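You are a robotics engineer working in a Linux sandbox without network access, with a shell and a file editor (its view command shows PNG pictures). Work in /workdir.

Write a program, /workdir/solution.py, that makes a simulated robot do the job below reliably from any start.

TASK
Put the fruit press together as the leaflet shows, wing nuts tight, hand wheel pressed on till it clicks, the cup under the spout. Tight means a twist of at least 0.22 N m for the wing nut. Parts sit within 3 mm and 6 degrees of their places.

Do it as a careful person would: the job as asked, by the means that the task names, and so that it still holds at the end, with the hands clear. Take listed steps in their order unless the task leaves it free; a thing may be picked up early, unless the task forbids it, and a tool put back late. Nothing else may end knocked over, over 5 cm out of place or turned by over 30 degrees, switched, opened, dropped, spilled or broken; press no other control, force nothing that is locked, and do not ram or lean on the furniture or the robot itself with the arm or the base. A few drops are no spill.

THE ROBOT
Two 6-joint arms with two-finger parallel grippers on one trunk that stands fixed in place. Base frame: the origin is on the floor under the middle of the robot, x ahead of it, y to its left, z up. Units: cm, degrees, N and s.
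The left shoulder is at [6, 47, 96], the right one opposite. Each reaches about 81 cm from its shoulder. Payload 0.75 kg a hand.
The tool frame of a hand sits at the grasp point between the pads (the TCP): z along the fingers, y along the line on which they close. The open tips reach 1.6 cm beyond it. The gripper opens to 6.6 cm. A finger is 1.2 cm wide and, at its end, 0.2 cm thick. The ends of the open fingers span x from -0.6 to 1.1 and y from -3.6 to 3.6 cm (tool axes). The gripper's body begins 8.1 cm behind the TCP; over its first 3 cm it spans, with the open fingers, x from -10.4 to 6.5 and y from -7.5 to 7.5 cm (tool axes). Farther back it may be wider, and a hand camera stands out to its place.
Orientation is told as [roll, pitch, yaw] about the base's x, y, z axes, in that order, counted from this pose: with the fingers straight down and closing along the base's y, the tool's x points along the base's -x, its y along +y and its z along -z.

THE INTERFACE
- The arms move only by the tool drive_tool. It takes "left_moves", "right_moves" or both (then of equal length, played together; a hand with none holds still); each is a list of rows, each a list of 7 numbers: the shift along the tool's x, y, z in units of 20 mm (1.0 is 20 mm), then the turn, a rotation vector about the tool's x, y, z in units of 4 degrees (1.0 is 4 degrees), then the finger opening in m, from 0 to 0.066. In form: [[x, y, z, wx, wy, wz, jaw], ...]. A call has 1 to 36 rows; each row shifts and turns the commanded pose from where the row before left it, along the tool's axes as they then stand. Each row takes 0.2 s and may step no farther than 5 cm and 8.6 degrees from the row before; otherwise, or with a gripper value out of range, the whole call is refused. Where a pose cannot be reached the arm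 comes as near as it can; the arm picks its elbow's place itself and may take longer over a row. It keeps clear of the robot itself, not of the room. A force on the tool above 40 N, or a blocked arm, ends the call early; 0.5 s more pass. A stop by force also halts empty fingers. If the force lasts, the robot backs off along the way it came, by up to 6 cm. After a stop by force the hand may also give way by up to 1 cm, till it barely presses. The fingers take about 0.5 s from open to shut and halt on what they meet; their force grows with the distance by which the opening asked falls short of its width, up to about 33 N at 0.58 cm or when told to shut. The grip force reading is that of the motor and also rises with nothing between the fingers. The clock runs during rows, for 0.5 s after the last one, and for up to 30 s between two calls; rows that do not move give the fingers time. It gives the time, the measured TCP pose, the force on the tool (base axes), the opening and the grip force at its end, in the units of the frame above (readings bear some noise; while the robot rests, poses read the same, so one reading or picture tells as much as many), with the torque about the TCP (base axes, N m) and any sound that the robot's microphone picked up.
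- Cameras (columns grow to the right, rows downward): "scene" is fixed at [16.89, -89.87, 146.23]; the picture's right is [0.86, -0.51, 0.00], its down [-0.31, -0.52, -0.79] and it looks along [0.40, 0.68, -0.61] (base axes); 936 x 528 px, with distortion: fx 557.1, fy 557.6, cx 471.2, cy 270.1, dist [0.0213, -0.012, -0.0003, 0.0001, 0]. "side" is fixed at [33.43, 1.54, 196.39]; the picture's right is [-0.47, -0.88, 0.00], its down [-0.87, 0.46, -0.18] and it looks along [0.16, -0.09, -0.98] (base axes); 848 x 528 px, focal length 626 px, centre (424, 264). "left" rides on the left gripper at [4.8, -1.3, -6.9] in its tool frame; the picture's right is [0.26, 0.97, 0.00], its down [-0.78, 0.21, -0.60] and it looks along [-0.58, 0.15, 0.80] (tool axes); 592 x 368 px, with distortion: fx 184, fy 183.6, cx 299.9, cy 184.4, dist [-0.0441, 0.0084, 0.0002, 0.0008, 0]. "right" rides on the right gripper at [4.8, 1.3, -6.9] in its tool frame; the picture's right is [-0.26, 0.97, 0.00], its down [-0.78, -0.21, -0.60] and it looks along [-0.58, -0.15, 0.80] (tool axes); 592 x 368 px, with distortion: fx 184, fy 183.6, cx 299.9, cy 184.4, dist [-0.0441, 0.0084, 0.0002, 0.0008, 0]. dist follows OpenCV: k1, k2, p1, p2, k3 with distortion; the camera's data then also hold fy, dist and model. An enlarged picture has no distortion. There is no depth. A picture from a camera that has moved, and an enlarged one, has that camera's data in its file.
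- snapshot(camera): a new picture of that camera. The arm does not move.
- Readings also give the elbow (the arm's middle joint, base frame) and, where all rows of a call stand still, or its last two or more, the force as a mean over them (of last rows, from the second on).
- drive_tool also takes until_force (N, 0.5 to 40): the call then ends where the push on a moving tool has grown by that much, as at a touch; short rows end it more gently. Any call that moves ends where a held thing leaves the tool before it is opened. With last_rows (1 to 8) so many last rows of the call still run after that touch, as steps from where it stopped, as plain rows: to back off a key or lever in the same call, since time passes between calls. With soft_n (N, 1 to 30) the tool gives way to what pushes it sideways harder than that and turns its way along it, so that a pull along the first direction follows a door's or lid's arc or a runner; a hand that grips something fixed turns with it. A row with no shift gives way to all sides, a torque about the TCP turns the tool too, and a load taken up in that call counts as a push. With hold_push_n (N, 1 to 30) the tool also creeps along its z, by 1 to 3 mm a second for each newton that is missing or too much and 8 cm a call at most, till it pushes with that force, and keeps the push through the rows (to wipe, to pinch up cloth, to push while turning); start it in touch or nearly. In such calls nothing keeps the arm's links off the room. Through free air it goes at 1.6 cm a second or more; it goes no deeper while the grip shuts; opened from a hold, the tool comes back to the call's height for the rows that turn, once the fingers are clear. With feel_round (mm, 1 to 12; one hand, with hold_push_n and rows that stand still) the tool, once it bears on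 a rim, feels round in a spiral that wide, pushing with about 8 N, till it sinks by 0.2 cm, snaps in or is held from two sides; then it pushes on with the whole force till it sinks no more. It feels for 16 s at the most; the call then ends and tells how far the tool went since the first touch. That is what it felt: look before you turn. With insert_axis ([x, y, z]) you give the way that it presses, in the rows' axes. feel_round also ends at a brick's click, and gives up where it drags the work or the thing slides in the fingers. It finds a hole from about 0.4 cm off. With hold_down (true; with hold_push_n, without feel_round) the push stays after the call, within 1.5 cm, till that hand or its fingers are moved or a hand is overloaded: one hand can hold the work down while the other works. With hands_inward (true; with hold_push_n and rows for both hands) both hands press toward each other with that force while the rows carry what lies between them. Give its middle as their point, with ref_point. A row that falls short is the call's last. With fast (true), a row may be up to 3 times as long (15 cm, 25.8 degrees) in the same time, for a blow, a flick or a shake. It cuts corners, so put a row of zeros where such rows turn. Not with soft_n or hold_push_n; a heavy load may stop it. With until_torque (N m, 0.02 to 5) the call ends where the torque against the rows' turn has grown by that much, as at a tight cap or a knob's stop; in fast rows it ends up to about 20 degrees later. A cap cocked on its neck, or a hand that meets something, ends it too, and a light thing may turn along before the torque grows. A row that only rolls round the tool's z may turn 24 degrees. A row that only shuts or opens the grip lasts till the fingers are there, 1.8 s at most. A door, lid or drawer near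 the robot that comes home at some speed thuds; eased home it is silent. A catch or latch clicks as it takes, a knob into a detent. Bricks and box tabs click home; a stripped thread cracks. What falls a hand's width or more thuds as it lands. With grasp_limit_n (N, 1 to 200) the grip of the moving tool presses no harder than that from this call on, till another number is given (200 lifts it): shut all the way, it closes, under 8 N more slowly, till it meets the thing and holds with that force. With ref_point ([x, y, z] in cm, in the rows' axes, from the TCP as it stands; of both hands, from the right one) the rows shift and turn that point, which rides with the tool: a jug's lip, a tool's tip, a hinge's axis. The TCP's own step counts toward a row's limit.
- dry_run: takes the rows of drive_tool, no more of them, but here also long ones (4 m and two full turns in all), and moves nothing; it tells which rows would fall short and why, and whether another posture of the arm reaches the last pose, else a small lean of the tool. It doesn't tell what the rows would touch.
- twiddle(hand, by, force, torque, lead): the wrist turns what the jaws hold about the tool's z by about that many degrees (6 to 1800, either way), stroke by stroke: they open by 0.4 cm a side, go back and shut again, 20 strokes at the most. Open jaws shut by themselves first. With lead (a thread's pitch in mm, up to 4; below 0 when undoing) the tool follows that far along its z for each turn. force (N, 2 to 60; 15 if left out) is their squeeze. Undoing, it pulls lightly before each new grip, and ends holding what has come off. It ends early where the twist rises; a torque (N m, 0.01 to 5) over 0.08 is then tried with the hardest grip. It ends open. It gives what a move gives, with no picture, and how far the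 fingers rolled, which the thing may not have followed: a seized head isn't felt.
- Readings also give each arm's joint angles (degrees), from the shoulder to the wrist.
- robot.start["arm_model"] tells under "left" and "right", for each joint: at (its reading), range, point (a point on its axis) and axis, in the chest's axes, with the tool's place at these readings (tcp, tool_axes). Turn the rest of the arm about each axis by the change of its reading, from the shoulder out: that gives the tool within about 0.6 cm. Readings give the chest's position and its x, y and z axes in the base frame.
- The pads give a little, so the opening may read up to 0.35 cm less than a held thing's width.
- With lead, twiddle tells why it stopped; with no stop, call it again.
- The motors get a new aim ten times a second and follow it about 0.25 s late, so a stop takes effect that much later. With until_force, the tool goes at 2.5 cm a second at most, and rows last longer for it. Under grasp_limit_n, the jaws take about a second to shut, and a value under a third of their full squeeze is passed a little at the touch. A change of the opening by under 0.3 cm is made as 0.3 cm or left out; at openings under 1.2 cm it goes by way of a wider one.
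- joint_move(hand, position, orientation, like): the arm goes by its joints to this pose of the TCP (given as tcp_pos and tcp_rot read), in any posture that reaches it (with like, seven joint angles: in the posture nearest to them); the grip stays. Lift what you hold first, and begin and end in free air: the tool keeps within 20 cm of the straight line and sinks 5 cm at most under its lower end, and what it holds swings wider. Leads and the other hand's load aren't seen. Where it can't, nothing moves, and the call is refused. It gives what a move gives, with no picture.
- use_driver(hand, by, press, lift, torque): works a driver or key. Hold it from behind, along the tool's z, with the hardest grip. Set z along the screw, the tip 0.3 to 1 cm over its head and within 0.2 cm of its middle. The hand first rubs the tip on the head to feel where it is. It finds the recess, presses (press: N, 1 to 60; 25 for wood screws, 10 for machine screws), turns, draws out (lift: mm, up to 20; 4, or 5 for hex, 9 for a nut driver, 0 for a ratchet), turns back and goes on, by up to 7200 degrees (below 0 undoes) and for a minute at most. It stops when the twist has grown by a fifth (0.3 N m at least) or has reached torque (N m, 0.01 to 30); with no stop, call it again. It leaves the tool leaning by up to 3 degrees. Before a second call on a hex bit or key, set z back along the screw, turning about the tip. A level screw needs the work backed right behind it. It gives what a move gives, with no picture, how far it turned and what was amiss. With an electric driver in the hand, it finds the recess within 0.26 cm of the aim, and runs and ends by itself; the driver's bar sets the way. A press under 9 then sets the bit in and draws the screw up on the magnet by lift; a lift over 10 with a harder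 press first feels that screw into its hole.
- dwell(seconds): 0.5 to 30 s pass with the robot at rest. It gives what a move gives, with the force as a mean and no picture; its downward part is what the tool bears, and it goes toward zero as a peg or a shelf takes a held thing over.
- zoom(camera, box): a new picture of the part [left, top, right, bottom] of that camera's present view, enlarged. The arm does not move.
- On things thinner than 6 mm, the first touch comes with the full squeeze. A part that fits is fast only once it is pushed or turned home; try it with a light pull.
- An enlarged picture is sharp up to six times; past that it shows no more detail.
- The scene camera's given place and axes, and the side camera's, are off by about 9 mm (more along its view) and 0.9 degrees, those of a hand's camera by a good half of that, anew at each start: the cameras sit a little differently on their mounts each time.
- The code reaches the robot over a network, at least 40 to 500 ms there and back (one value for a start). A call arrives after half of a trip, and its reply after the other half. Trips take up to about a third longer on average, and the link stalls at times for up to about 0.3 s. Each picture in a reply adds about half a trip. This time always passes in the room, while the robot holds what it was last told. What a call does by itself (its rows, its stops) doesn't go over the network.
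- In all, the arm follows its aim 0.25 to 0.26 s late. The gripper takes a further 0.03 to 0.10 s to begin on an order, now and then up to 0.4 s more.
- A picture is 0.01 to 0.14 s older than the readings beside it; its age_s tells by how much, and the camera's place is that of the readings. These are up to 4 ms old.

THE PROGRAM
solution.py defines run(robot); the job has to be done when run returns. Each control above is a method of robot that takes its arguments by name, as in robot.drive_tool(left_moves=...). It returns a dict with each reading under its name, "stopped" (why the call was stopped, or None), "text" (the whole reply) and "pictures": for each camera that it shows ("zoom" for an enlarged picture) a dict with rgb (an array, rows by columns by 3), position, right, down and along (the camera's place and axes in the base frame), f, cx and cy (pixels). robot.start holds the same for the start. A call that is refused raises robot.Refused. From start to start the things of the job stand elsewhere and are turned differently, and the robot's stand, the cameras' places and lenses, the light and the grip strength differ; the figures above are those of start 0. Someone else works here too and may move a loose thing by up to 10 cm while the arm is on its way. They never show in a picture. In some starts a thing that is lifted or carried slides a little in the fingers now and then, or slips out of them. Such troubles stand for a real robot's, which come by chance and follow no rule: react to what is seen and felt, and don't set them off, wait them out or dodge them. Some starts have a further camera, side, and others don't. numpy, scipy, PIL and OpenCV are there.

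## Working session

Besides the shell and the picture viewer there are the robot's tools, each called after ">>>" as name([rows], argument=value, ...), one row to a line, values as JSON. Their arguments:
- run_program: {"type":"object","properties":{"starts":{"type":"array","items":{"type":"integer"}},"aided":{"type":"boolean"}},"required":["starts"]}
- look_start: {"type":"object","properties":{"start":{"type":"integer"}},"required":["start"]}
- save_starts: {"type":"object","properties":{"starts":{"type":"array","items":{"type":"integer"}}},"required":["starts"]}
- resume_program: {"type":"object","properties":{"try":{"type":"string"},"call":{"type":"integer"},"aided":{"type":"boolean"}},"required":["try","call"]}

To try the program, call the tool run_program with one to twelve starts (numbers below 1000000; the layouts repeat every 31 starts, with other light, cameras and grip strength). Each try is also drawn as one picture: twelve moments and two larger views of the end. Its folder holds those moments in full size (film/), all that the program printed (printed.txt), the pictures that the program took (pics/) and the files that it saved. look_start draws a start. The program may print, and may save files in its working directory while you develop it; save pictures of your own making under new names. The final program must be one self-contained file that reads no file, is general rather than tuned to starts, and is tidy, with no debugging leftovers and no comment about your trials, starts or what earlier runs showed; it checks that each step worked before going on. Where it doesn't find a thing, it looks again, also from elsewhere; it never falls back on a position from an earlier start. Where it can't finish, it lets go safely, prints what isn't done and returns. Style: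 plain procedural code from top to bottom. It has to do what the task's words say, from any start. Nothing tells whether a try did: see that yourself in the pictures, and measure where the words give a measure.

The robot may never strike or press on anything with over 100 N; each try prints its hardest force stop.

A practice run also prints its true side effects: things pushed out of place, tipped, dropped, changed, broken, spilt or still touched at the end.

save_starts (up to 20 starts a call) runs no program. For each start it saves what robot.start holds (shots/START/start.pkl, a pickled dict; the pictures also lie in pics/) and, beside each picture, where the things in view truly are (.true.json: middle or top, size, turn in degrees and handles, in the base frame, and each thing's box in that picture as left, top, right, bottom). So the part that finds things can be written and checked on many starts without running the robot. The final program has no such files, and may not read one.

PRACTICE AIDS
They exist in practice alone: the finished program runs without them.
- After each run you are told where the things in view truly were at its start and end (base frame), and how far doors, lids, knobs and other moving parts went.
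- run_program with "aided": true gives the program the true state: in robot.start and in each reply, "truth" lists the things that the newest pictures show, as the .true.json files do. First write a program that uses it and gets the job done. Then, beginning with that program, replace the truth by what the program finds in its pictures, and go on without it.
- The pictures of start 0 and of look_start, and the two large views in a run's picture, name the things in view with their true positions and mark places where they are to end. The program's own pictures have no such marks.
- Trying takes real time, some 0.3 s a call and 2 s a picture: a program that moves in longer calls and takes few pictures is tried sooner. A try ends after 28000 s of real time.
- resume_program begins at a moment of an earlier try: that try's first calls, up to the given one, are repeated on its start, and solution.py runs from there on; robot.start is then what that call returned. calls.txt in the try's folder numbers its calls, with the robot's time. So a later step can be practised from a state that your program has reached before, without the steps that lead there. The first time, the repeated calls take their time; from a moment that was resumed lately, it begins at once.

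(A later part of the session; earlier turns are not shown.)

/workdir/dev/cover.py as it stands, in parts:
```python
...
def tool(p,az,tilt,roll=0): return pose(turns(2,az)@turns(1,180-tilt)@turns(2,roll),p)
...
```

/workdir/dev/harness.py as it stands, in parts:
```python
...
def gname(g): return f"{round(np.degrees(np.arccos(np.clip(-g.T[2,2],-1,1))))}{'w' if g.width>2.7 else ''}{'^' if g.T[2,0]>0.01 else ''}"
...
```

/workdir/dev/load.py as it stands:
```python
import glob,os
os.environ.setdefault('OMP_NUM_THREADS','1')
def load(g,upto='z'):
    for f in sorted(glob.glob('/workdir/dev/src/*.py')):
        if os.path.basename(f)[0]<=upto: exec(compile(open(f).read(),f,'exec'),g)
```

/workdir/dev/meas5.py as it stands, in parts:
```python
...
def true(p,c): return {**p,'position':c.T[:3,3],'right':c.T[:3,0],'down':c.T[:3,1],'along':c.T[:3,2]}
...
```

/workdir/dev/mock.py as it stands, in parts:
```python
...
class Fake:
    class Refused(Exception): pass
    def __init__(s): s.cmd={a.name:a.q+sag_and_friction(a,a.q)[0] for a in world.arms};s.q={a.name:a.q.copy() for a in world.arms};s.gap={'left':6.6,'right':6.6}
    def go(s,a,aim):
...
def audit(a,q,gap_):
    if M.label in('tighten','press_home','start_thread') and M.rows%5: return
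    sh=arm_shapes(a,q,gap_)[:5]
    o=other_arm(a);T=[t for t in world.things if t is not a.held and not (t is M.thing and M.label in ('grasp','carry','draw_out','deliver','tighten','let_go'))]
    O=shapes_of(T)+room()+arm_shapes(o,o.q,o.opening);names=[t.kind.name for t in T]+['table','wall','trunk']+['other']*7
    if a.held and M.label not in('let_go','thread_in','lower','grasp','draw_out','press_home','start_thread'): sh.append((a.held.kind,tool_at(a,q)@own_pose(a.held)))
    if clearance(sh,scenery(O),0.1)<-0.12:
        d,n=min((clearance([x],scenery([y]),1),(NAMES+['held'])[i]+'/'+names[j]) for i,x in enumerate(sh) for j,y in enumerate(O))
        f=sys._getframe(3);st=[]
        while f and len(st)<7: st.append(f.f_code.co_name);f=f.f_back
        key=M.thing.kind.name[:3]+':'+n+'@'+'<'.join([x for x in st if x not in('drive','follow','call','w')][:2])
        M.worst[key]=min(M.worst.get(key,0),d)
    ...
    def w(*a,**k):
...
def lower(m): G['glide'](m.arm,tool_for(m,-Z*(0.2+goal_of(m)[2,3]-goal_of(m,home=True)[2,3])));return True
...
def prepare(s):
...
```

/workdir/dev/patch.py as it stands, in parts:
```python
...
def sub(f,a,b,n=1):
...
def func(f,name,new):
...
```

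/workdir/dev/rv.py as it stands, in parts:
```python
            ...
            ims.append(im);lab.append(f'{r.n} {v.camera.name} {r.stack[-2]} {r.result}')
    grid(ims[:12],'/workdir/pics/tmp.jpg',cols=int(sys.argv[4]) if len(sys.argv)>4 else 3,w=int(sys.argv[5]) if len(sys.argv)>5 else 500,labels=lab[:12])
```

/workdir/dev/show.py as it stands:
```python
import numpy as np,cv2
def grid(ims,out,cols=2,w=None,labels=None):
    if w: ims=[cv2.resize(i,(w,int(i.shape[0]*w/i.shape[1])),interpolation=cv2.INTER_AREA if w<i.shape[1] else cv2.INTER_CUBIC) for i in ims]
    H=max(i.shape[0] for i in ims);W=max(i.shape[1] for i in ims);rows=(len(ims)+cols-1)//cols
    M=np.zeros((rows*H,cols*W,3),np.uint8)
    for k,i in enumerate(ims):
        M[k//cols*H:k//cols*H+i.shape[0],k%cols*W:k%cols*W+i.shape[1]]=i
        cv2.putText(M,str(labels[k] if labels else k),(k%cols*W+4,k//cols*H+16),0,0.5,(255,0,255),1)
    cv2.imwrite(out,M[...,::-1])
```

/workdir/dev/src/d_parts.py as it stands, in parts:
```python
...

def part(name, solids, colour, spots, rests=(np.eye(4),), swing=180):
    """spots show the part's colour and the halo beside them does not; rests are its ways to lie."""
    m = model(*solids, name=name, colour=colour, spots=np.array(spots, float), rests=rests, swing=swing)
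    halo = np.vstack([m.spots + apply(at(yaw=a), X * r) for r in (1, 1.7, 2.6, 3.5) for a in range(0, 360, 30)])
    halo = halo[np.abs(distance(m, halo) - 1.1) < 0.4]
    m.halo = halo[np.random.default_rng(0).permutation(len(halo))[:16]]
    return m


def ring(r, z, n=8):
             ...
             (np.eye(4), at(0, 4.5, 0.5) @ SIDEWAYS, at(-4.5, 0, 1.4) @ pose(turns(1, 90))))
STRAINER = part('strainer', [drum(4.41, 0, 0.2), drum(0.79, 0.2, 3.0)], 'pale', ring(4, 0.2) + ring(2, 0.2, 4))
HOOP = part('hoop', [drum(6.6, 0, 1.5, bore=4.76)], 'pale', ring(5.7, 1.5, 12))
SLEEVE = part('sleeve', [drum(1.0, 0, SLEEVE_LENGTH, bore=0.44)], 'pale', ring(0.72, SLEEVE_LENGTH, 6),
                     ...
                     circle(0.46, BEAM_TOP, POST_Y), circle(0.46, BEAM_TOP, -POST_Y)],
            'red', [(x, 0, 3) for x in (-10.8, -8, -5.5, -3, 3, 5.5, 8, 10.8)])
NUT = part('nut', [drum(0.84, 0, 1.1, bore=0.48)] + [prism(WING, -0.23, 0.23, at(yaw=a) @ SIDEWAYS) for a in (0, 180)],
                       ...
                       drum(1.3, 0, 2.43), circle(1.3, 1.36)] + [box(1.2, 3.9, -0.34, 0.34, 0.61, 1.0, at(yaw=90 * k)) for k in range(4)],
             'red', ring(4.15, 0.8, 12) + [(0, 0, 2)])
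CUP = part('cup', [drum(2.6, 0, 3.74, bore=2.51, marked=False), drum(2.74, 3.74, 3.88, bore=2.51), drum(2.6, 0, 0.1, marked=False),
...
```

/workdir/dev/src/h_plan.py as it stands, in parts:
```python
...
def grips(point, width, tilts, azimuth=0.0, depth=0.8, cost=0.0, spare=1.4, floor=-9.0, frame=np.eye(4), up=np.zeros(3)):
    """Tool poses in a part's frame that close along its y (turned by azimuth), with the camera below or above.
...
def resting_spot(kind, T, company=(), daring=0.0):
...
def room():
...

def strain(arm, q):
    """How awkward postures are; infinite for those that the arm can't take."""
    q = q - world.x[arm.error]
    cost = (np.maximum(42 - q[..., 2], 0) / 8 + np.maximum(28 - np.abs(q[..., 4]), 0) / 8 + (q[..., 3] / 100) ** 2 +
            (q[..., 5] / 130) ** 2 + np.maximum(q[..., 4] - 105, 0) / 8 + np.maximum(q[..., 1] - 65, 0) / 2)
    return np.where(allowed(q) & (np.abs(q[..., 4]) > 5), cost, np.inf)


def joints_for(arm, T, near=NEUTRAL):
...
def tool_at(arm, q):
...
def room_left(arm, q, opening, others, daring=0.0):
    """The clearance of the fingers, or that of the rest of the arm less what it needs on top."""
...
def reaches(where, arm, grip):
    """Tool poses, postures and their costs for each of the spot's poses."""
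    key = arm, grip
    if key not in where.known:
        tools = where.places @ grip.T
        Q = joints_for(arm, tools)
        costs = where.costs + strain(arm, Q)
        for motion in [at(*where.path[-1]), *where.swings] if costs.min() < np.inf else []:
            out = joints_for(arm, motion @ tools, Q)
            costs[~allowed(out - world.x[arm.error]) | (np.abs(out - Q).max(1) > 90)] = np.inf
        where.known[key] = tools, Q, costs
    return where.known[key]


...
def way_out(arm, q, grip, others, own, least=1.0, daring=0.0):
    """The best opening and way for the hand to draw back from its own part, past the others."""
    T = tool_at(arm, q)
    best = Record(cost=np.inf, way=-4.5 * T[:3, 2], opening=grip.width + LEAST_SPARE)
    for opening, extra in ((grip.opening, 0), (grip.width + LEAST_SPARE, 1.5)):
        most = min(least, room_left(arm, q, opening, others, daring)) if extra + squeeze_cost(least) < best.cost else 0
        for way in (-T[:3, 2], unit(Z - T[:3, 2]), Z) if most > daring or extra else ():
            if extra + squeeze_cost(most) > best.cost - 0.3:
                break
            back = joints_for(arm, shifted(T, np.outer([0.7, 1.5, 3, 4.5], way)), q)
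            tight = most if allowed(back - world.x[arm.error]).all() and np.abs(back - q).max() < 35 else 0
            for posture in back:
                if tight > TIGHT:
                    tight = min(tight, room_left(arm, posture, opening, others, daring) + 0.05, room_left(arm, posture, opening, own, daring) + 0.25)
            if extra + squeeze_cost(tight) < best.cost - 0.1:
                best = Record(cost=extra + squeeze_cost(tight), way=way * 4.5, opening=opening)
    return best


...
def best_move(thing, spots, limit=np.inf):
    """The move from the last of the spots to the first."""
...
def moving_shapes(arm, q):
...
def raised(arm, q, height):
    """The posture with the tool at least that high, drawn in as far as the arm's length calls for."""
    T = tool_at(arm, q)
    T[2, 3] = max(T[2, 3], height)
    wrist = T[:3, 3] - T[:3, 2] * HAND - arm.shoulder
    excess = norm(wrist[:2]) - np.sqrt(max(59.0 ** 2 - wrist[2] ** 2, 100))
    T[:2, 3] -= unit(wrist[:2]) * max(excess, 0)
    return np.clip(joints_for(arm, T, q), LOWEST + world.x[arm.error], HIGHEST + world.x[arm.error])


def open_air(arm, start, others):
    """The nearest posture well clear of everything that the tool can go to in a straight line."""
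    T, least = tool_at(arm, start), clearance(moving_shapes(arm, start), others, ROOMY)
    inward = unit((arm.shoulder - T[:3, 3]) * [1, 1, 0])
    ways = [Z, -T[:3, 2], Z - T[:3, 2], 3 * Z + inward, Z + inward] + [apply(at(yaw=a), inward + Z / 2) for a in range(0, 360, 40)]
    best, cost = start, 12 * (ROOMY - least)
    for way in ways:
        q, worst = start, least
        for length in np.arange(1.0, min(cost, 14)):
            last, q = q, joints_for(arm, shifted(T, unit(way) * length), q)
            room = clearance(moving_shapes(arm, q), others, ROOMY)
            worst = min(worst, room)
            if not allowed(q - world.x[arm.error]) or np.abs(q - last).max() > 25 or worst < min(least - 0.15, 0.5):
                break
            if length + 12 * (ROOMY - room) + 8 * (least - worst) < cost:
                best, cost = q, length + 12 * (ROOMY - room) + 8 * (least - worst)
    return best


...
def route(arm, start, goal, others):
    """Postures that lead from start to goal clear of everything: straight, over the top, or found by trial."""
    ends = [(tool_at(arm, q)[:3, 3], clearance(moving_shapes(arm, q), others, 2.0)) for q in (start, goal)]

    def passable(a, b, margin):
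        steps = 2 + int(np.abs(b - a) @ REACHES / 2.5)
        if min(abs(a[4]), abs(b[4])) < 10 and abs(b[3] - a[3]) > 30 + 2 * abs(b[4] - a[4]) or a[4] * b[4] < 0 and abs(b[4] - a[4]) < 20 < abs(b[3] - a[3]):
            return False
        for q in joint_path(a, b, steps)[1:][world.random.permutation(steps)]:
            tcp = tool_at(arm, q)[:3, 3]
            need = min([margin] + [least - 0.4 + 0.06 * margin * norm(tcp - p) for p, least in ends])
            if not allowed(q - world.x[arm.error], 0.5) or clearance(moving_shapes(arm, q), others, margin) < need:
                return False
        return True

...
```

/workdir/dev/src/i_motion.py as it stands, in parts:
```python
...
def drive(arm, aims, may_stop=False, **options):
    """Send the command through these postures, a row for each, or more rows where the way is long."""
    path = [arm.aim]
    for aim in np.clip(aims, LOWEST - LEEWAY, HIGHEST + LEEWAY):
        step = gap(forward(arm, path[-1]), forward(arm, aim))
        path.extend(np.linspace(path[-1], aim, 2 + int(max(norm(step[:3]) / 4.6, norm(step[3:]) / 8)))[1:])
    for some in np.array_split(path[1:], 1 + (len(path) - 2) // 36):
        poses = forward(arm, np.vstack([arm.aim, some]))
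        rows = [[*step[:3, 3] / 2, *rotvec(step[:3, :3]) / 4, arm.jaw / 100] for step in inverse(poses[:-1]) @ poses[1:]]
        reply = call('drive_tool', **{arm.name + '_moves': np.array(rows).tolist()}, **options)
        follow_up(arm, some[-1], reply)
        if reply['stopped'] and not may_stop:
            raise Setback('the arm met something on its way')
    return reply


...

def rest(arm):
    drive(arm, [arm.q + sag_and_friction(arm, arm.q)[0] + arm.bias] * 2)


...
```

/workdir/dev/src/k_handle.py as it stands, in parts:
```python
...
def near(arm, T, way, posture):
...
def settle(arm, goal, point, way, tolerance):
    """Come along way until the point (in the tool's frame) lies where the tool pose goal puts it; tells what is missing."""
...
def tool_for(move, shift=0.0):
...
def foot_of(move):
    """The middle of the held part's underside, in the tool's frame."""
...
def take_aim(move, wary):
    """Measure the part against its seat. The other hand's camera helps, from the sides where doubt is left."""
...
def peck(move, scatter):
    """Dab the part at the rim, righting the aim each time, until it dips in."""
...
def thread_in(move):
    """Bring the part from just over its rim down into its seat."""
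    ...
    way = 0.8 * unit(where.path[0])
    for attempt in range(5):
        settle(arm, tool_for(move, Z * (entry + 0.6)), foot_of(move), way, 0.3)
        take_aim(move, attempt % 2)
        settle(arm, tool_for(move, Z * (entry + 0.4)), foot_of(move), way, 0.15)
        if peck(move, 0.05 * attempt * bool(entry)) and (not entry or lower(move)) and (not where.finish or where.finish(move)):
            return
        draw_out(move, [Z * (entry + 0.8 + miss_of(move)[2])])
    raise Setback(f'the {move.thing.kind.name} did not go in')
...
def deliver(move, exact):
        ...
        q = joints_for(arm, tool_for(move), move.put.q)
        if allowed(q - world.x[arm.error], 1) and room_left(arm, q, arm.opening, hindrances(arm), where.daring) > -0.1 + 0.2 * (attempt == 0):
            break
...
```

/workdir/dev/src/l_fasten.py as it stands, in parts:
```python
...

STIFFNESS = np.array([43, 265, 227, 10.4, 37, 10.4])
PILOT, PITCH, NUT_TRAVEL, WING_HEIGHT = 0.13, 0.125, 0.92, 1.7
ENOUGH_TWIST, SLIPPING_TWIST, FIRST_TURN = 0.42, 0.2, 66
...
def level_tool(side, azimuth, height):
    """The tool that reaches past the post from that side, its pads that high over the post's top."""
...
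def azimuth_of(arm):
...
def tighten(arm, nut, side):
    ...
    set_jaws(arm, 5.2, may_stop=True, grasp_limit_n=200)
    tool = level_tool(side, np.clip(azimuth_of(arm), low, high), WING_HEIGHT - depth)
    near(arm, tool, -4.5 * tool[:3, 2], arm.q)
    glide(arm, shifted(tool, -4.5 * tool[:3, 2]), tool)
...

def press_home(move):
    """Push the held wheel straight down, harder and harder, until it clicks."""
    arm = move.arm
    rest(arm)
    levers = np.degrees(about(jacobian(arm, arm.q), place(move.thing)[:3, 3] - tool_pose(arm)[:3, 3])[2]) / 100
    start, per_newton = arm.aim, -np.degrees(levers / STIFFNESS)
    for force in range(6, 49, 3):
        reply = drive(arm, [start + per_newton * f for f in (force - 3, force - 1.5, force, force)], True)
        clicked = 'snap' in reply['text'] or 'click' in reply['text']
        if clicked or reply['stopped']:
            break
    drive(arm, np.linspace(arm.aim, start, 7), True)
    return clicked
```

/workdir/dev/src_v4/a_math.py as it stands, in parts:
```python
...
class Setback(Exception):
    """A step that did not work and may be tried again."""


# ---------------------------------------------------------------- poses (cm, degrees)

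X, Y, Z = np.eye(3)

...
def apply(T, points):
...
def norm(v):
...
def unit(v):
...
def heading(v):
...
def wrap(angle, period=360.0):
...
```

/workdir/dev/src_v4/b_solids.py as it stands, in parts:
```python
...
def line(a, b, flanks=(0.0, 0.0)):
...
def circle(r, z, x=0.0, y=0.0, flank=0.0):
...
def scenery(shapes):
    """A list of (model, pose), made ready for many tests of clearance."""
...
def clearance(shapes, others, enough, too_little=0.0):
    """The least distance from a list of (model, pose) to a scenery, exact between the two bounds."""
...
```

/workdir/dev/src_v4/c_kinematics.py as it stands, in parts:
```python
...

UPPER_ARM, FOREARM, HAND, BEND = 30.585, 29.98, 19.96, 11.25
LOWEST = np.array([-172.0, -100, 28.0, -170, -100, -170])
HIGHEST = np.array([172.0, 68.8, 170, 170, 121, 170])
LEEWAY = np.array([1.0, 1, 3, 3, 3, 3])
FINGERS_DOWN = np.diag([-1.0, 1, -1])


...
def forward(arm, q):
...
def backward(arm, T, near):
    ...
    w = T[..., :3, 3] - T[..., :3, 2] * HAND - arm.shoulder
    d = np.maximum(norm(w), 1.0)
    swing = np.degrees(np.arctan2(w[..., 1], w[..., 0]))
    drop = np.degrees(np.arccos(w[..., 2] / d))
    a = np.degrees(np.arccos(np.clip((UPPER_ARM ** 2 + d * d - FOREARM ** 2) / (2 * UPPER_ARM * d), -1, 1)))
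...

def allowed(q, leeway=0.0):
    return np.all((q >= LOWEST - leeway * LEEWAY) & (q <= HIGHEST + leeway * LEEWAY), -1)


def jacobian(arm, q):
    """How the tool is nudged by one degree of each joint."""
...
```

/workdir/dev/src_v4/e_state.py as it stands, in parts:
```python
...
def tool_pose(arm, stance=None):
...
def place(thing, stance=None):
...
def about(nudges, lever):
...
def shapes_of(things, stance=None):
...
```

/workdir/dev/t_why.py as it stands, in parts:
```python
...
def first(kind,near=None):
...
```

```bash
cd /workdir/dev; cp -r src src_v5; cat patch.py; cat > p11.py <<'E'
from patch import *
sub('a_','''    """A step that did not work and may be tried again."""
''','''    """A step that did not work and may be tried again."""


class Bump(Setback):
    """A move that the robot stopped."""
''')
sub('c_','UPPER_ARM, FOREARM, HAND, BEND = 30.585, 29.98, 19.96, 11.25','UPPER_ARM, FOREARM, HAND, BEND, STRETCHED = 30.585, 29.98, 19.96, 11.25, 60.2')
sub('c_','''    d = np.maximum(norm(w), 1.0)
''','''    d = np.clip(norm(w), 1.0, STRETCHED)
''')
sub('c_','np.arccos(w[..., 2] / d)','np.arccos(unit(w)[..., 2])')
sub('c_','''def allowed(q, leeway=0.0):
    return np.all((q >= LOWEST - leeway * LEEWAY) & (q <= HIGHEST + leeway * LEEWAY), -1)
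''','''def excess(arm, q):
    """By how many leeways true postures lie beyond the joints' working range."""
    q = q - world.x[arm.error]
    return np.maximum(np.max(np.maximum(LOWEST - q, q - HIGHEST) / LEEWAY, -1), 0)
''')
sub('c_','LEEWAY = np.array([1.0, 1, 3, 3, 3, 3])','''LEEWAY = np.array([1.0, 1, 3, 3, 3, 3])
END_STOPS = np.array([-173.0, -101, 20, -173, -103, -173]), np.array([173.0, 69.8, 173, 173, 124, 173])
STIFFNESS = np.array([43, 265, 227, 10.4, 37, 10.4])''')
func('h_','strain','''def strain(arm, q):
    """How awkward postures are; infinite for those that the arm can't take."""
    _, shoulder, elbow, roll, bend, twist = np.moveaxis(q - world.x[arm.error], -1, 0)
    cost = ((np.maximum(45 - elbow, 0) / 9) ** 2 + np.maximum(28 - np.abs(bend), 0) / 8 + (roll / 100) ** 2 +
            (twist / 130) ** 2 + np.maximum(bend - 105, 0) / 8 + np.maximum(shoulder - 65, 0) / 2)
    return np.where((excess(arm, q) == 0) & (np.abs(bend) > 5), cost, np.inf)
''')
sub('h_','''            out = joints_for(arm, motion @ tools, Q)
            costs[~allowed(out - world.x[arm.error]) | (np.abs(out - Q).max(1) > 90)] = np.inf
''','''            out = joints_for(arm, motion @ tools, Q)
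            costs = np.maximum(costs, where.costs + (np.maximum(45 - out[:, 2], 0) / 9) ** 2)
            costs[(excess(arm, out) > 0) | (np.abs(out - Q).max(1) > 90)] = np.inf
''')
sub('h_','allowed(back - world.x[arm.error]).all()','excess(arm, back).max() <= excess(arm, q)')
sub('h_','if not allowed(q - world.x[arm.error]) or np.abs(q - last)','if excess(arm, q) > excess(arm, last) or np.abs(q - last)')
sub('h_','''    ends = [(tool_at(arm, q)[:3, 3], clearance(moving_shapes(arm, q), others, 2.0)) for q in (start, goal)]
''','''    ends = [(tool_at(arm, q)[:3, 3], clearance(moving_shapes(arm, q), others, 2.0)) for q in (start, goal)]
    leeway = max(0.5, excess(arm, start), excess(arm, goal)) + 0.01
''')
sub('h_','if not allowed(q - world.x[arm.error], 0.5) or clearance','if excess(arm, q) > leeway or clearance')
sub('h_','''    excess = norm(wrist[:2]) - np.sqrt(max(59.0 ** 2 - wrist[2] ** 2, 100))
    T[:2, 3] -= unit(wrist[:2]) * max(excess, 0)''','''    too_far = norm(wrist[:2]) - np.sqrt(max(58.5 ** 2 - wrist[2] ** 2, 100))
    T[:2, 3] -= unit(wrist[:2]) * max(too_far, 0)''')
sub('k_','allowed(q - world.x[arm.error], 1) and','excess(arm, q) < 1 and')
sub('i_','np.clip(aims, LOWEST - LEEWAY, HIGHEST + LEEWAY)','np.clip(aims, *END_STOPS)')
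sub('i_',"raise Setback('the arm met something on its way')","raise Bump('the arm met something on its way')")
func('i_','sag_and_friction','''def bracing(arm, q, force, lever=np.zeros(3)):
    """How far the commands have to lead the joints for the tool to give that force at that lever from the TCP."""
    return np.degrees(np.degrees(force @ about(jacobian(arm, q), lever)[:3]) / 100 / STIFFNESS)


def sag_and_friction(arm, q):
    T = forward(arm, q)
    r = norm((T[:3, 3] - 14 * T[:3, 2] - arm.shoulder)[:2])
    load = bracing(arm, q, Z * arm.held.kind.weight) if arm.held else 0
    return np.array([0, -0.024 * r, -0.7, 0, -0.15, 0]) + load, np.array([0.25, 0.0145 * r, 0.45, 0.3, 0.35, 0.3])
''')
func('i_','learn','''def correction(arm, miss, point):
    """The turn of the joints that makes up for a miss of that point of the hand."""
    J = about(jacobian(arm, arm.q), point - tool_pose(arm)[:3, 3]) * np.array([[5], [5], [5], [1], [1], [1]])
    return np.linalg.solve(J.T @ J + 0.05 * np.eye(6), J.T @ (miss * [5, 5, 5, 1, 1, 1]))


def learn(arm, miss, point):
    bias = arm.bias + correction(arm, miss, point)
    arm.bias = bias * 3.5 / max(np.abs(bias).max(), 3.5)
''')
sub('i_','''def rest(arm):
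    drive(''','''def rest(arm):
    return drive(''')
sub('d_','rests=(np.eye(4),), swing=180):','rests=(np.eye(4),), swing=180, weight=0.3):')
sub('d_','rests=rests, swing=swing)','rests=rests, swing=swing, weight=weight)')
sub('d_',"ring(4, 0.2) + ring(2, 0.2, 4))","ring(4, 0.2) + ring(2, 0.2, 4), weight=1.2)")
sub('d_',"ring(5.7, 1.5, 12))","ring(5.7, 1.5, 12), weight=1.1)")
sub('d_',"(-10.8, -8, -5.5, -3, 3, 5.5, 8, 10.8)])","(-10.8, -8, -5.5, -3, 3, 5.5, 8, 10.8)], weight=4.7)")
sub('d_',"ring(4.15, 0.8, 12) + [(0, 0, 2)])","ring(4.15, 0.8, 12) + [(0, 0, 2)], weight=1.7)")
sub('l_','STIFFNESS = np.array([43, 265, 227, 10.4, 37, 10.4])\n','')
sub('l_','''    tool = level_tool(side, np.clip(azimuth_of(arm), low, high), WING_HEIGHT - depth)
    near(arm, tool, -4.5 * tool[:3, 2], arm.q)''','''    tool = level_tool(side, (low + high) / 2, WING_HEIGHT - depth)
    near(arm, tool, -4.5 * tool[:3, 2], NEUTRAL)''')
func('l_','press_home','''def press_home(move):
    """Push the held wheel down, harder and harder until it clicks, righting any tilt and sideways push on the way."""
    arm, hub = move.arm, place(move.thing)[:3, 3]
    reply = rest(arm)
    start, upright = arm.aim, tool_pose(arm)
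    for force in np.minimum(np.arange(4, 46, 2.5), 36):
        surplus = (reply[arm.name + '_ft_force'] - Z * force) * [0.5, 0.5, 0.9]
        tilt = gap(tool_pose(arm), upright) * [0, 0, 0, 1, 1, 1]
        aim = arm.aim + bracing(arm, arm.q, surplus, hub - upright[:3, 3]) + correction(arm, tilt, hub)
        reply = drive(arm, np.linspace(arm.aim, aim, 4)[[1, 2, 3, 3]], True)
        clicked = 'snap' in reply['text'] or 'click' in reply['text']
        if clicked or reply['stopped']:
            break
    drive(arm, np.linspace(arm.aim, start, 7), True)
    return clicked
''')
sub('k_','''        settle(arm, tool_for(move, Z * (entry + 0.6)), foot_of(move), way, 0.3)
        take_aim(move, attempt % 2)
        settle(arm, tool_for(move, Z * (entry + 0.4)), foot_of(move), way, 0.15)
        if peck(move, 0.05 * attempt * bool(entry)) and (not entry or lower(move)) and (not where.finish or where.finish(move)):
            return
''','''        with suppress(Bump):
            settle(arm, tool_for(move, Z * (entry + 0.6)), foot_of(move), way, 0.3)
            take_aim(move, attempt % 2)
            settle(arm, tool_for(move, Z * (entry + 0.4)), foot_of(move), way, 0.15)
            if peck(move, 0.05 * attempt * bool(entry)) and (not entry or lower(move)) and (not where.finish or where.finish(move)):
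                return
''')
E
python p11.py; grep -n "allowed(" src/*.py *.py | grep -v "^exp\|^p[0-9]" | cut -c1-160; cat mock.py; cat q.sh
```

```text
import sys
def sub(f,a,b,n=1):
    p='/workdir/dev/src/'+f if not f.startswith('/') else f
    import glob
    p=glob.glob(p+'*')[0];s=open(p).read()
    assert s.count(a)==n,(f,s.count(a),a)
    open(p,'w').write(s.replace(a,b))
def func(f,name,new):
    import glob,re
    p=glob.glob('/workdir/dev/src/'+f+'*')[0];s=open(p).read()
    m=re.search(r'^def '+name+r'\(.*?(?=^\S|\Z)',s.replace('\n','\n'),re.S|re.M)
    i=s.index('def '+name+'(') if s.startswith('def '+name+'(') else s.index('\ndef '+name+'(')+1
    m=re.search(r'\n\n\n|\n*\Z',s[i:]);j=i+m.start()
    open(p,'w').write(s[:i]+new.strip('\n')+s[j:])
cover.py:11:    if not allowed(q) or q[4]>112 or q[2]<40 or T[1,3]>-5 or T[0,3]<22: continue
# offline test of the whole job: ideal arms, stubbed vision, collision audit of every row
from t_plan import *
import dbg,traceback,importlib
G=vars(dbg);src={}
for f in ('l_fasten','m_job'): exec(compile(open(f'/workdir/dev/src/{f}.py').read(),f'/workdir/dev/src/{f}.py','exec'),G)
M=Record(width={},out=[],worst={},calls=0,pics=0,label='',rows=0)
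def note(s): print(s,end=' ',flush=True)
class Fake:
    class Refused(Exception): pass
    def __init__(s): s.cmd={a.name:a.q+sag_and_friction(a,a.q)[0] for a in world.arms};s.q={a.name:a.q.copy() for a in world.arms};s.gap={'left':6.6,'right':6.6}
    def go(s,a,aim):
        s.cmd[a.name]=aim;sag,fr=sag_and_friction(a,s.q[a.name]);s.q[a.name]=np.clip(s.q[a.name],aim-sag-fr,aim-sag+fr);M.rows+=1
        if AUDIT: audit(a,s.q[a.name],s.gap[a.name])
    def reply(s,text=''):
        M.calls+=1;r=dict(t=0,stopped=None,text=text)
        for a in world.arms:
            q=s.q[a.name];T=forward(a,q)
            r.update({a.name+'_joint angles':np.insert(q*a.mirror,2,0),a.name+'_tcp_pos':T[:3,3],a.name+'_tcp_rot':Rotation.from_matrix(T[:3,:3]@FINGERS_DOWN).as_euler('xyz',degrees=True),
                      a.name+'_finger_gap':s.gap[a.name],a.name+'_ft_torque':[0,0,M.twist()],a.name+'_ft_force':[0,0,0]})
        return r
    def drive_tool(s,**k):
        a=next(a for a in world.arms if a.name+'_moves' in k);rows=np.array(k[a.name+'_moves']);T=forward(a,s.cmd[a.name])
        if not 1<=len(rows)<=36 or norm(rows[:,:3]).max()*2>5 or norm(rows[:,3:6]).max()*4>8.6 or not np.isfinite(rows).all():
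            note(f'REFUSED[{len(rows)} {norm(rows[:,:3]).max()*2:.1f} {norm(rows[:,3:6]).max()*4:.1f} {sys._getframe(3).f_code.co_name}/{sys._getframe(4).f_code.co_name}]');raise s.Refused
        for r in rows:
            T=T@pose(rot(r[3:6]*4),r[:3]*2);s.gap[a.name]=r[6]*100 if r[6]>0 else M.width[a.name]
            s.go(a,backward(a,T,s.cmd[a.name]))
        return s.reply('snap')
    def joint_move(s,hand,position,orientation,like):
        a=next(a for a in world.arms if a.name==hand);s.go(a,np.delete(like,2)*a.mirror);return s.reply()
M.twist=lambda:0.0
AUDIT=True
def audit(a,q,gap_):
    if M.label in('tighten','press_home','start_thread') and M.rows%5: return
    sh=arm_shapes(a,q,gap_)[:5]
    o=other_arm(a);T=[t for t in world.things if t is not a.held and not (t is M.thing and M.label in ('grasp','carry','draw_out','deliver','tighten','let_go'))]
    O=shapes_of(T)+room()+arm_shapes(o,o.q,o.opening);names=[t.kind.name for t in T]+['table','wall','trunk']+['other']*7
    if a.held and M.label not in('let_go','thread_in','lower','grasp','draw_out','press_home','start_thread'): sh.append((a.held.kind,tool_at(a,q)@own_pose(a.held)))
    if clearance(sh,scenery(O),0.1)<-0.12:
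        d,n=min((clearance([x],scenery([y]),1),(NAMES+['held'])[i]+'/'+names[j]) for i,x in enumerate(sh) for j,y in enumerate(O))
        f=sys._getframe(3);st=[]
        while f and len(st)<7: st.append(f.f_code.co_name);f=f.f_back
        key=M.thing.kind.name[:3]+':'+n+'@'+'<'.join([x for x in st if x not in('drive','follow','call','w')][:2])
        M.worst[key]=min(M.worst.get(key,0),d)
def wrap_(name,before=None,after=None):
    f=G[name]
    def w(*a,**k):
        old,M.label=M.label,name
        if before: before(*a,**k)
        try: r=f(*a,**k)
        finally: M.label=old
        return after(r,*a,**k) if after else r
    G[name]=w
def bf(m): M.width[m.arm.name]=m.grip.width-0.15;M.thing=m.thing
wrap_('grasp',bf);wrap_('draw_out');wrap_('carry')
for n in('let_go','thread_in','press_home','deliver'): wrap_(n)
def lower(m): G['glide'](m.arm,tool_for(m,-Z*(0.2+goal_of(m)[2,3]-goal_of(m,home=True)[2,3])));return True
G['lower']=lower;wrap_('lower')
_st=G['start_thread']
def start_thread(m,side):
    g=G['glide'];n=[0]
    def once(*a,**k):
        n[0]+=1
        if n[0]==1: g(*a,**k)
    G['glide']=once
    try: return _st(m,side)
    finally: G['glide']=g
G['start_thread']=start_thread;wrap_('start_thread')
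def bt(arm,nut,side):
    n=[0];M.width[arm.name]=0.9;M.thing=nut;note(f'sw{np.ptp(swing_range(arm,side)):.0f}')
    def tw(): n[0]+=1;return 0.0 if n[0]<25 else 1.0
    M.twist=tw
def at_(r,*a): M.twist=lambda:0.0
wrap_('tighten',bt,at_)
def nm(r,kind,*a):
    m,last=r
    if not last or m.cost>10: note(f'{m.thing.kind.name[:3]}:{m.arm.name[0]}{gname(m.grip)}:{m.cost:.0f}'+'>'*(not last)+'!'*(kind is not m.thing.kind))
    return r
wrap_('choose_move',after=nm)
def tv(c,p=None): M.pics+=1;return Record(camera=c)
import warnings;warnings.simplefilter("ignore")
G.update(TO_TABLE=0.3,turn_nut=lambda *a:0,widest_doubt=lambda m:X*(0.1 if os.environ.get('HELP') else 0.01),take_view=tv,fit=lambda t,v,l=0:True,measure=lambda t,v:None,survey=lambda:None,set_up=lambda r:None,print=lambda s:note('{'+s.replace('trying again: ','')+' '+M.thing.kind.name+'@'+'>'.join(f.name for f in traceback.extract_tb(sys.exc_info()[2]) if f.name not in('w','install','<lambda>','run'))+'}'))
if os.environ.get('QUICK'):
    def f_(m): pass
    def d_(m,last): M.thing=m.thing;reseat(m.thing,goal_of(m,home=True),STANDING)
    G.update(carry=d_,park=lambda a:0,inspect=lambda *a:0,tighten=lambda *a:0,check_table=lambda:0)
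G['SETBACKS']=1 if os.environ.get('QUICK') else 2
def prepare(s):
    setup(s);world.robot=Fake();M.worst={};M.calls=M.pics=M.rows=0;M.thing=world.base
    for a in world.arms: a.aim=world.robot.cmd[a.name]
if os.environ.get('SKIP'): G['STEPS']=[s for s in G['STEPS'] if not any(x in s[0] for x in os.environ['SKIP'].split(','))]
if __name__=='__main__':
  for s in map(int,sys.argv[1:]):
    prepare(s);t0=time.process_time();print(s,place(world.base)[:2,3],end=' ')
    try: G['run'](world.robot)
    except Exception: traceback.print_exc(limit=-4)
    print(f'| {M.calls} calls {M.rows} rows {M.pics} pics',round(time.process_time()-t0),'s',{k:round(float(v),1) for k,v in M.worst.items()} or '',flush=True)
#!/bin/bash
sed 's/{no arm can bring the \([a-z]*\)[^}]*}/NO-\1/g; s/\(NO-[a-z]* \)\1*/\1/g; s/{giving up[^}]*}//; s/| 0 calls 0 rows 0 pics//' "$@" | cut -c1-420
```

```bash
cd /workdir/dev; cat t_plan.py; cat dbg.py | head -50; cat t_why.py | head -40
```

```text
from dbg import *
L={**pickle.load(open('/workdir/dev/lay_a.pkl','rb')),**pickle.load(open('/workdir/dev/lay_b.pkl','rb'))}
K={k.name:k for k in (BASE,LEAFLET,RACK,STAVE,STRAINER,HOOP,SLEEVE,YOKE,NUT,WHEEL,CUP)}
def setup(s):
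    set_up(Record(start=pickle.load(open(f'/workdir/shots/{s}/start.pkl','rb'))))
    B=[T for n,T in L[s] if n=='base'][0]
    for n,T in L[s]:
        if n=='leaflet': T=at(B[0,3]+21,B[1,3],74)
        if n=='base': T=at(*(np.round(B[:2,3]/5)*5),74)
        world.things.append(new_thing(K[n],T,STANDING))
        if n=='base': world.base=world.things[-1]
    for a in world.arms: a.q=PARK.copy()
def install(kind,seat_for):
    out=[];t0=time.process_time()
    for i in range(4):
        target=seat_for()
        try: m=next_move(loose(kind),target)
        except Setback: out.append('NONE');m=Record(thing=loose(kind)[0],arm=None);reseat(m.thing,target.homes[0],STANDING);break
        out.append(f'{m.arm.name[0]}{gname(m.grip)}:{m.cost:.0f}');reseat(m.thing,goal_of(m,home=True),STANDING)
        if m.put.spot is target: break
    m.thing.seated=True;dt=time.process_time()-t0
    if len(out)>1 or out[0]=='NONE' or m.cost>10 or dt>15: print(kind.name[:3],'+'.join(out),f'({dt:.0f}s)'*(dt>15),end=' ',flush=True)
    return m
def tighten(arm,nut,side): print(f'sw{np.ptp(swing_range(arm,side)):.0f}' if arm else '',end=' ')
import dbg;dbg.install=install;dbg.tighten=tighten
if __name__=='__main__':
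  for s in map(int,sys.argv[1:]):
    setup(s);t0=time.process_time();print(s,place(world.base)[:2,3],end=' ')
    for n,f in STEPS: f()
    print(round(time.process_time()-t0),'s',flush=True)
from load import load
load(globals())
import pickle,time,os,sys
from show import grid
np.set_printoptions(precision=2,suppress=True,linewidth=200)
_mv=make_view
def make_view(camera,picture):
    v=_mv(camera,picture);v.rgb=picture['rgb'];return v
def draw(v,things,scale=1,crop=None):
    im=v.rgb.copy() if scale==1 else cv2.resize(v.rgb,None,fx=scale,fy=scale,interpolation=cv2.INTER_CUBIC)
    for t in things:
        P,D=visible_marks(t,v.camera,v.lens,v.stance,2000)
        uv=project(v.lens,apply(inverse(place(v.camera,v.stance)),P))
        for u in (uv+0.5)*scale-0.5: cv2.circle(im,(int(u[0]*16),int(u[1]*16)),8,(255,0,255),-1,cv2.LINE_AA,4)
    return im
def survey_views(s,run='015'):
    o,t=pickle.load(open(f'/workdir/runs/{run}_start{s}/survey.pkl','rb'))
    set_up(Record(start=pickle.load(open(f'/workdir/shots/{s}/start.pkl','rb'))))
    V=[]
    for c,r,p in o:
        for a in world.arms: a.q,a.opening=read_joints(a,r),r[a.name+'_finger_gap']
        V.append(make_view(next(k for k in world.cameras if k.name==c),p))
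    return V,t
def gname(g): return f"{round(np.degrees(np.arccos(np.clip(-g.T[2,2],-1,1))))}{'w' if g.width>2.7 else ''}{'^' if g.T[2,0]>0.01 else ''}"
NAMES=['fing','palm','mount','lens','fore']
def why(thing,where,arm,label=''):
    out=[]
    for g in where.grips or thing.kind.grips:
        tools,Q,c=reaches(where,arm,g)
        if not np.isfinite(c.min()): continue
        s=stance_at(thing,where,arm,g)
        if s.cost<np.inf: out.append(f'{gname(g)}={s.cost:.1f}');continue
        k=c.argmin();oth=[t for t in world.things if t is not thing];sh=arm_shapes(arm,Q[k],g.width+LEAST_SPARE)[:5]
        O=list(zip([t.kind.name for t in oth]+['table','wall','trunk','self'],shapes_of(oth)+room()+[(thing.kind,where.places[k])]))
        d,n=min((clearance([a],scenery([o]),2)-(0.5 if i else 0),NAMES[i]+'/'+on) for i,a in enumerate(sh) for on,o in O)
        out.append(f'{gname(g)}:{n}{d:.1f}')
    import builtins;builtins.print(label,arm.name,' '.join(out))
def things(kind): return [t for t in world.things if t.kind is kind]
import os;os.environ['QUICK']='1'
from mock import *
from builtins import print
def lay(): print([(t.kind.name[:3],*place(t)[:2,3].round(0).astype(int).tolist(),round(heading(place(t)[:,0]))) for t in world.things if not t.seated and t.kind is not STAVE])
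def first(kind,near=None):
    T=things(kind);return T[0] if near is None else min(T,key=lambda t:norm(place(t)[:2,3]-near))
def src(t,company=()):
    for a in world.arms: why(t,resting_spot(t.kind,place(t),company),a,f'src{place(t)[:2,3]}')
def tgt(t,*w):
    for a in world.arms: why(t,t.kind.seat(*w),a,'tg')
from builtins import print
```

```bash
cd /workdir/dev; cat > t_pick.py <<'E'
from t_why import *
for s in map(int,sys.argv[1:]):
    prepare(s);out=[];B=place(world.base)
    for t in world.things:
        if t.kind in (SLEEVE,NUT,WHEEL,CUP,HOOP,YOKE,STRAINER):
            c=[best_move(t,[resting_spot(t.kind,place(t),co)]).cost for co in ([],[(BUILT,B)])]
            if max(c)>7:
                d=[x for x in (0.25,0.5,0.75) if c[0]==np.inf and best_move(t,[resting_spot(t.kind,place(t),daring=x)]).cost<np.inf][:1]
                out.append(f'{t.kind.name}{(place(t)-B)[:2,3].round(1)}y{heading(place(t)[:3,0]):.0f} {c[0]:.0f}/{c[1]:.0f}{d or ""}')
    print(s,B[:2,3],*out,flush=True)
E
(python t_pick.py $(seq 0 2 30) > /tmp/a.txt &  python t_pick.py $(seq 1 2 30) > /tmp/b.txt; wait); cat /tmp/a.txt /tmp/b.txt | sort -n
```

```text
0 [ 60. -10.] nut[ 8.7 -7.6]y119 inf/inf
1 [50.  5.]
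2 [55. -5.]
3 [50. -5.]
4 [ 50. -10.]
5 [50. -5.]
6 [ 60. -10.]
7 [65.  5.]
8 [ 55. -10.]
9 [55.  0.]
10 [55.  5.] sleeve[12.4  0.6]y-92 inf/inf[0.5] nut[-8.7 11. ]y144 7/10 nut[ -7.9 -12.6]y27 7/8
11 [45.  0.] nut[-20.3 -31.2]y131 10/10
12 [ 55. -10.] sleeve[12.3  0.3]y135 10/inf nut[-14.4  -5.5]y-164 8/8
13 [55.  0.] sleeve[12.1 -6.5]y-78 7/inf cup[10.8  8. ]y-140 inf/inf nut[ -4.5 -15.8]y145 12/12 nut[ -4.  -13.1]y28 inf/inf[0.25]
14 [ 50. -10.] nut[10.3 -8.3]y-130 11/12
15 [50. -5.] nut[-7.  10.6]y23 14/14
16 [50. -5.] nut[-6.3 10.7]y-1 inf/inf[0.25]
17 [60.  5.]
18 [ 45. -10.] nut[-12.6  30.1]y7 8/8
19 [65.  0.] yoke[ 9.1 12.7]y71 inf/inf[0.25]
20 [ 50. -10.]
21 [ 45. -10.] nut[-5.8 12. ]y-24 inf/inf[0.25]
22 [50.  0.]
23 [50. -5.]
24 [50.  0.]
25 [ 55. -10.]
26 [60. -5.]
27 [ 55. -10.]
28 [55.  0.]
29 [ 50. -10.]
30 [50.  0.]
```

```bash
cd /workdir/dev; cat > t_top.py <<'E'
from t_why import *
ims=[]
for s in map(int,sys.argv[1:]):
    prepare(s);B=place(world.base)[:2,3];im=np.full((520,520,3),255,np.uint8);f=lambda p:(int(260-(p[1]-B[1])*8.5),int(230-(p[0]-B[0])*8.5))
    for a in world.arms: cv2.line(im,f(a.shoulder),f(B),(200,200,255),1)
    for t in world.things:
        for p in apply(place(t),t.kind.skin): cv2.circle(im,f(p),1,(int(min(255,(p[2]-74)*20)),120,0) if t.kind is not NUT else (200,0,200),-1)
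    cv2.putText(im,f'{s} {B}',(5,20),0,0.6,(0,0,0),1);ims.append(im)
grid(ims,'/workdir/pics/tmp.jpg',cols=3,w=520)
E
python t_top.py 0 10 13 16 19 21
```

```text
(no output)
```

View /workdir/pics/tmp.jpg

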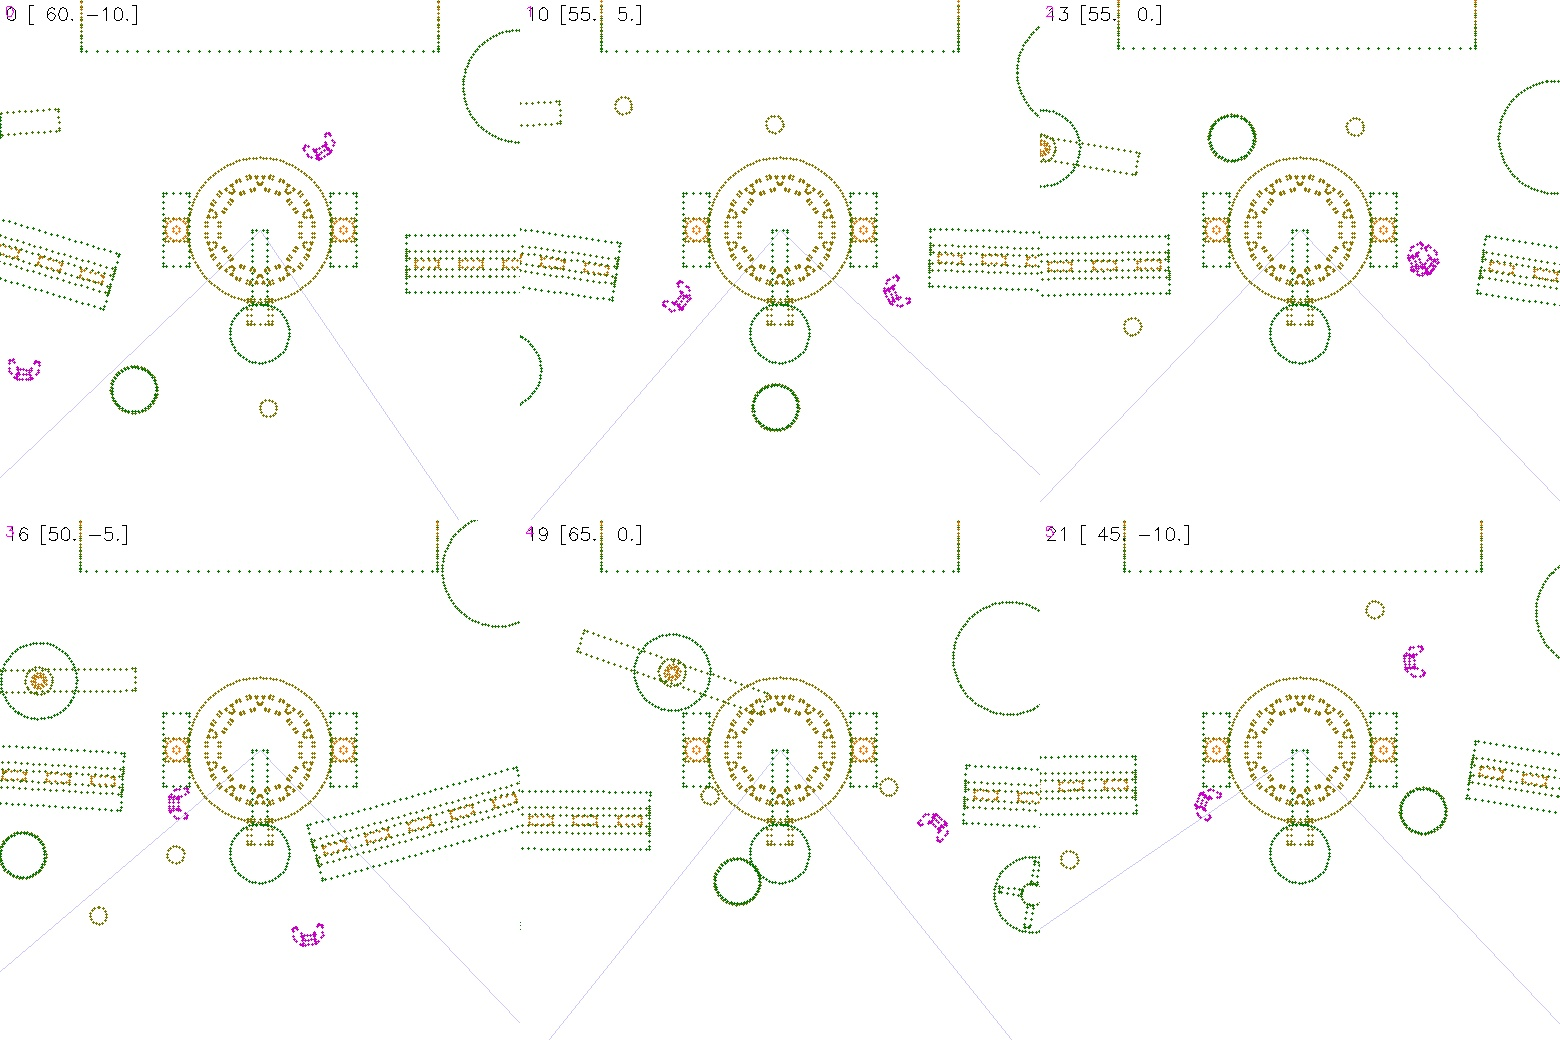

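```bash
cd /workdir/dev; cat > t_feas.py <<'E'
from t_why import *
def feas(s,kind,near,z,openings,floor=0.25,depth=0):
    prepare(s);B=place(world.base);t=first(kind,B[:2,3]+near);p=place(t)[:3,3].copy();yaw=heading(place(t)[:3,0]) if kind is NUT else 0
    if kind is NUT: p=apply(place(t),[0,0,1.0])
    others=scenery(shapes_of([x for x in world.things if x is not t])+room());print('layout',s,kind.name)
    for arm in world.arms:
      for op in openings:
        out={}
        for az in range(-180,180,10):
            for g in grips([0,0,z],op,range(0,81,5),az,depth,floor=floor):
                T=at(p[0],p[1],TABLE)@g.T;q=joints_for(arm,T)
                if strain(arm,q)<np.inf:
                    r=room_left(arm,q,op,others,0.6)-0.6
                    if r>-0.2: out.setdefault(az,[]).append((r,gname(g)))
        if out: print(' ',arm.name,op,' '.join(f'az{az}(rel{wrap(az+90-yaw,180):.0f}):{max(v)[1]}={max(v)[0]:.1f}' for az,v in sorted(out.items())))
feas(0,NUT,[8.7,-7.6],0.84,(3,4.4));feas(16,NUT,[-6,10],0.84,(3,4.4));feas(21,NUT,[-6,12],0.84,(3,4.4));feas(13,NUT,[-4,-13],0.84,(3,4.4))
feas(13,CUP,[10,8],3.3,(2,6),depth=1.1);feas(10,SLEEVE,[12,0],5.5,(2.8,),depth=1.2)
E
python t_feas.py; K=side python - <<'E'
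import json,glob
for s in (13,19,10):
    t=json.load(open(glob.glob(f'/workdir/shots/{s}/pics/*scene*.true.json')[0]))
    t=t if isinstance(t,list) else t.get('things',t)
    print(s,[(x['name'],x.get('centre'),x.get('turn')) for x in t if 'stave' not in x['name']])
E
```

```text
layout 0 nut
layout 16 nut
  right 3 az0(rel-89):30w^=0.3 az10(rel-79):30w=-0.2
  right 4.4 az0(rel-89):35w^=0.3 az10(rel-79):40w^=0.1
  left 3 az-80(rel11):20w^=-0.1 az-70(rel21):15w^=0.3 az-60(rel31):5w^=-0.0 az-50(rel41):5w=0.1 az-20(rel71):20w^=-0.2 az-10(rel81):20w^=0.3 az0(rel-89):30w^=0.3 az10(rel-79):30w=-0.2 az130(rel41):0w=-0.2
  left 4.4 az-50(rel41):5w=-0.1 az-20(rel71):20w^=0.2 az-10(rel81):25w^=0.3 az0(rel-89):35w^=0.3 az10(rel-79):40w^=0.1
layout 21 nut
  right 3 az-150(rel-36):0w=-0.1 az-140(rel-26):0w=-0.2 az-70(rel44):5w^=0.1 az-60(rel54):5w^=0.1 az-50(rel64):10w=0.2 az-40(rel74):15w^=-0.1 az-30(rel84):15w^=0.3 az-20(rel-86):15w^=0.3 az-10(rel-76):15w^=0.3 az0(rel-66):15w^=0.3 az10(rel-56):20w^=0.3 az20(rel-46):25w^=0.3 az30(rel-36):30w=0.0 az40(rel-26):0w=-0.2 az110(rel44):0w=-0.1 az120(rel54):0w=-0.0
  right 4.4 az-150(rel-36):0w=-0.2 az-70(rel44):5w^=-0.1 az-60(rel54):5w^=0.3 az-50(rel64):10w=0.2 az-40(rel74):15w^=-0.1 az-30(rel84):15w^=0.3 az-20(rel-86):15w^=0.3 az-10(rel-76):15w^=0.3 az0(rel-66):20w^=0.3 az10(rel-56):35w=0.3 az20(rel-46):35w=-0.1 az30(rel-36):0w=-0.2 az120(rel54):0w=-0.0
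  left 3 az-150(rel-36):0w=-0.1 az-140(rel-26):0w=-0.2 az-80(rel34):25w=0.2 az-70(rel44):15w^=0.2 az-60(rel54):25w=0.2 az-50(rel64):15w=0.3 az-40(rel74):50w=0.2 az-30(rel84):15w^=0.3 az-20(rel-86):15w^=0.3 az-10(rel-76):15w^=0.3 az0(rel-66):15w^=0.3 az10(rel-56):20w^=0.3 az20(rel-46):25w^=0.3 az30(rel-36):30w=0.0 az40(rel-26):0w=-0.2 az110(rel44):0w=-0.1 az120(rel54):0w=-0.1
  left 4.4 az-150(rel-36):0w=-0.2 az-80(rel34):25w=-0.1 az-70(rel44):25w=0.0 az-60(rel54):10w=0.3 az-50(rel64):15w=0.3 az-40(rel74):50w=0.2 az-30(rel84):15w^=0.3 az-20(rel-86):15w^=0.3 az-10(rel-76):15w^=0.3 az0(rel-66):20w^=0.3 az10(rel-56):35w=0.3 az20(rel-46):35w=-0.1 az30(rel-36):0w=-0.2
layout 13 nut
  right 3 az-30(rel32):20w^=-0.2 az10(rel72):55w=-0.2 az50(rel-68):15w^=-0.2 az90(rel-28):10w=-0.2 az100(rel-18):5w^=-0.2 az110(rel-8):20w=-0.1
  right 4.4 az-30(rel32):25w^=-0.1 az-20(rel42):30w=-0.0 az-10(rel52):10w^=-0.1 az0(rel62):55w=-0.0 az10(rel72):35w^=-0.0 az20(rel82):45w=-0.1 az50(rel-68):20w^=0.1 az90(rel-28):10w=-0.1 az100(rel-18):5w^=-0.2 az110(rel-8):15w^=0.3 az120(rel2):20w^=0.2
layout 13 cup
layout 10 sleeve
13 [('post sleeve', [43.6, 19.7, 77.0], None), ('post sleeve', [67.1, -6.5, 77.0], None), ('strainer disc', [43.3, 50.2, 75.5], None), ('basket hoop', [65.9, -30.0, 74.7], None), ('press yoke', [64.6, 30.3, 79.3], None), ('enamel juice cup', [65.8, 8.0, 75.9], None)]
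19 [('post sleeve', [59.6, 8.2, 77.0], None), ('post sleeve', [60.6, -12.8, 77.0], None), ('strainer disc', [44.2, 35.2, 75.5], None), ('basket hoop', [75.8, -27.0, 74.7], None), ('press yoke', [74.1, 12.7, 79.3], None), ('enamel juice cup', [49.5, 5.0, 75.9], None)]
10 [('post sleeve', [69.6, 23.4, 77.0], None), ('post sleeve', [67.4, 5.6, 77.0], None), ('strainer disc', [38.5, 37.5, 75.5], None), ('basket hoop', [73.6, -29.5, 74.7], None), ('press yoke', [68.2, 42.2, 79.3], None), ('enamel juice cup', [34.1, 5.5, 75.9], None)]
```

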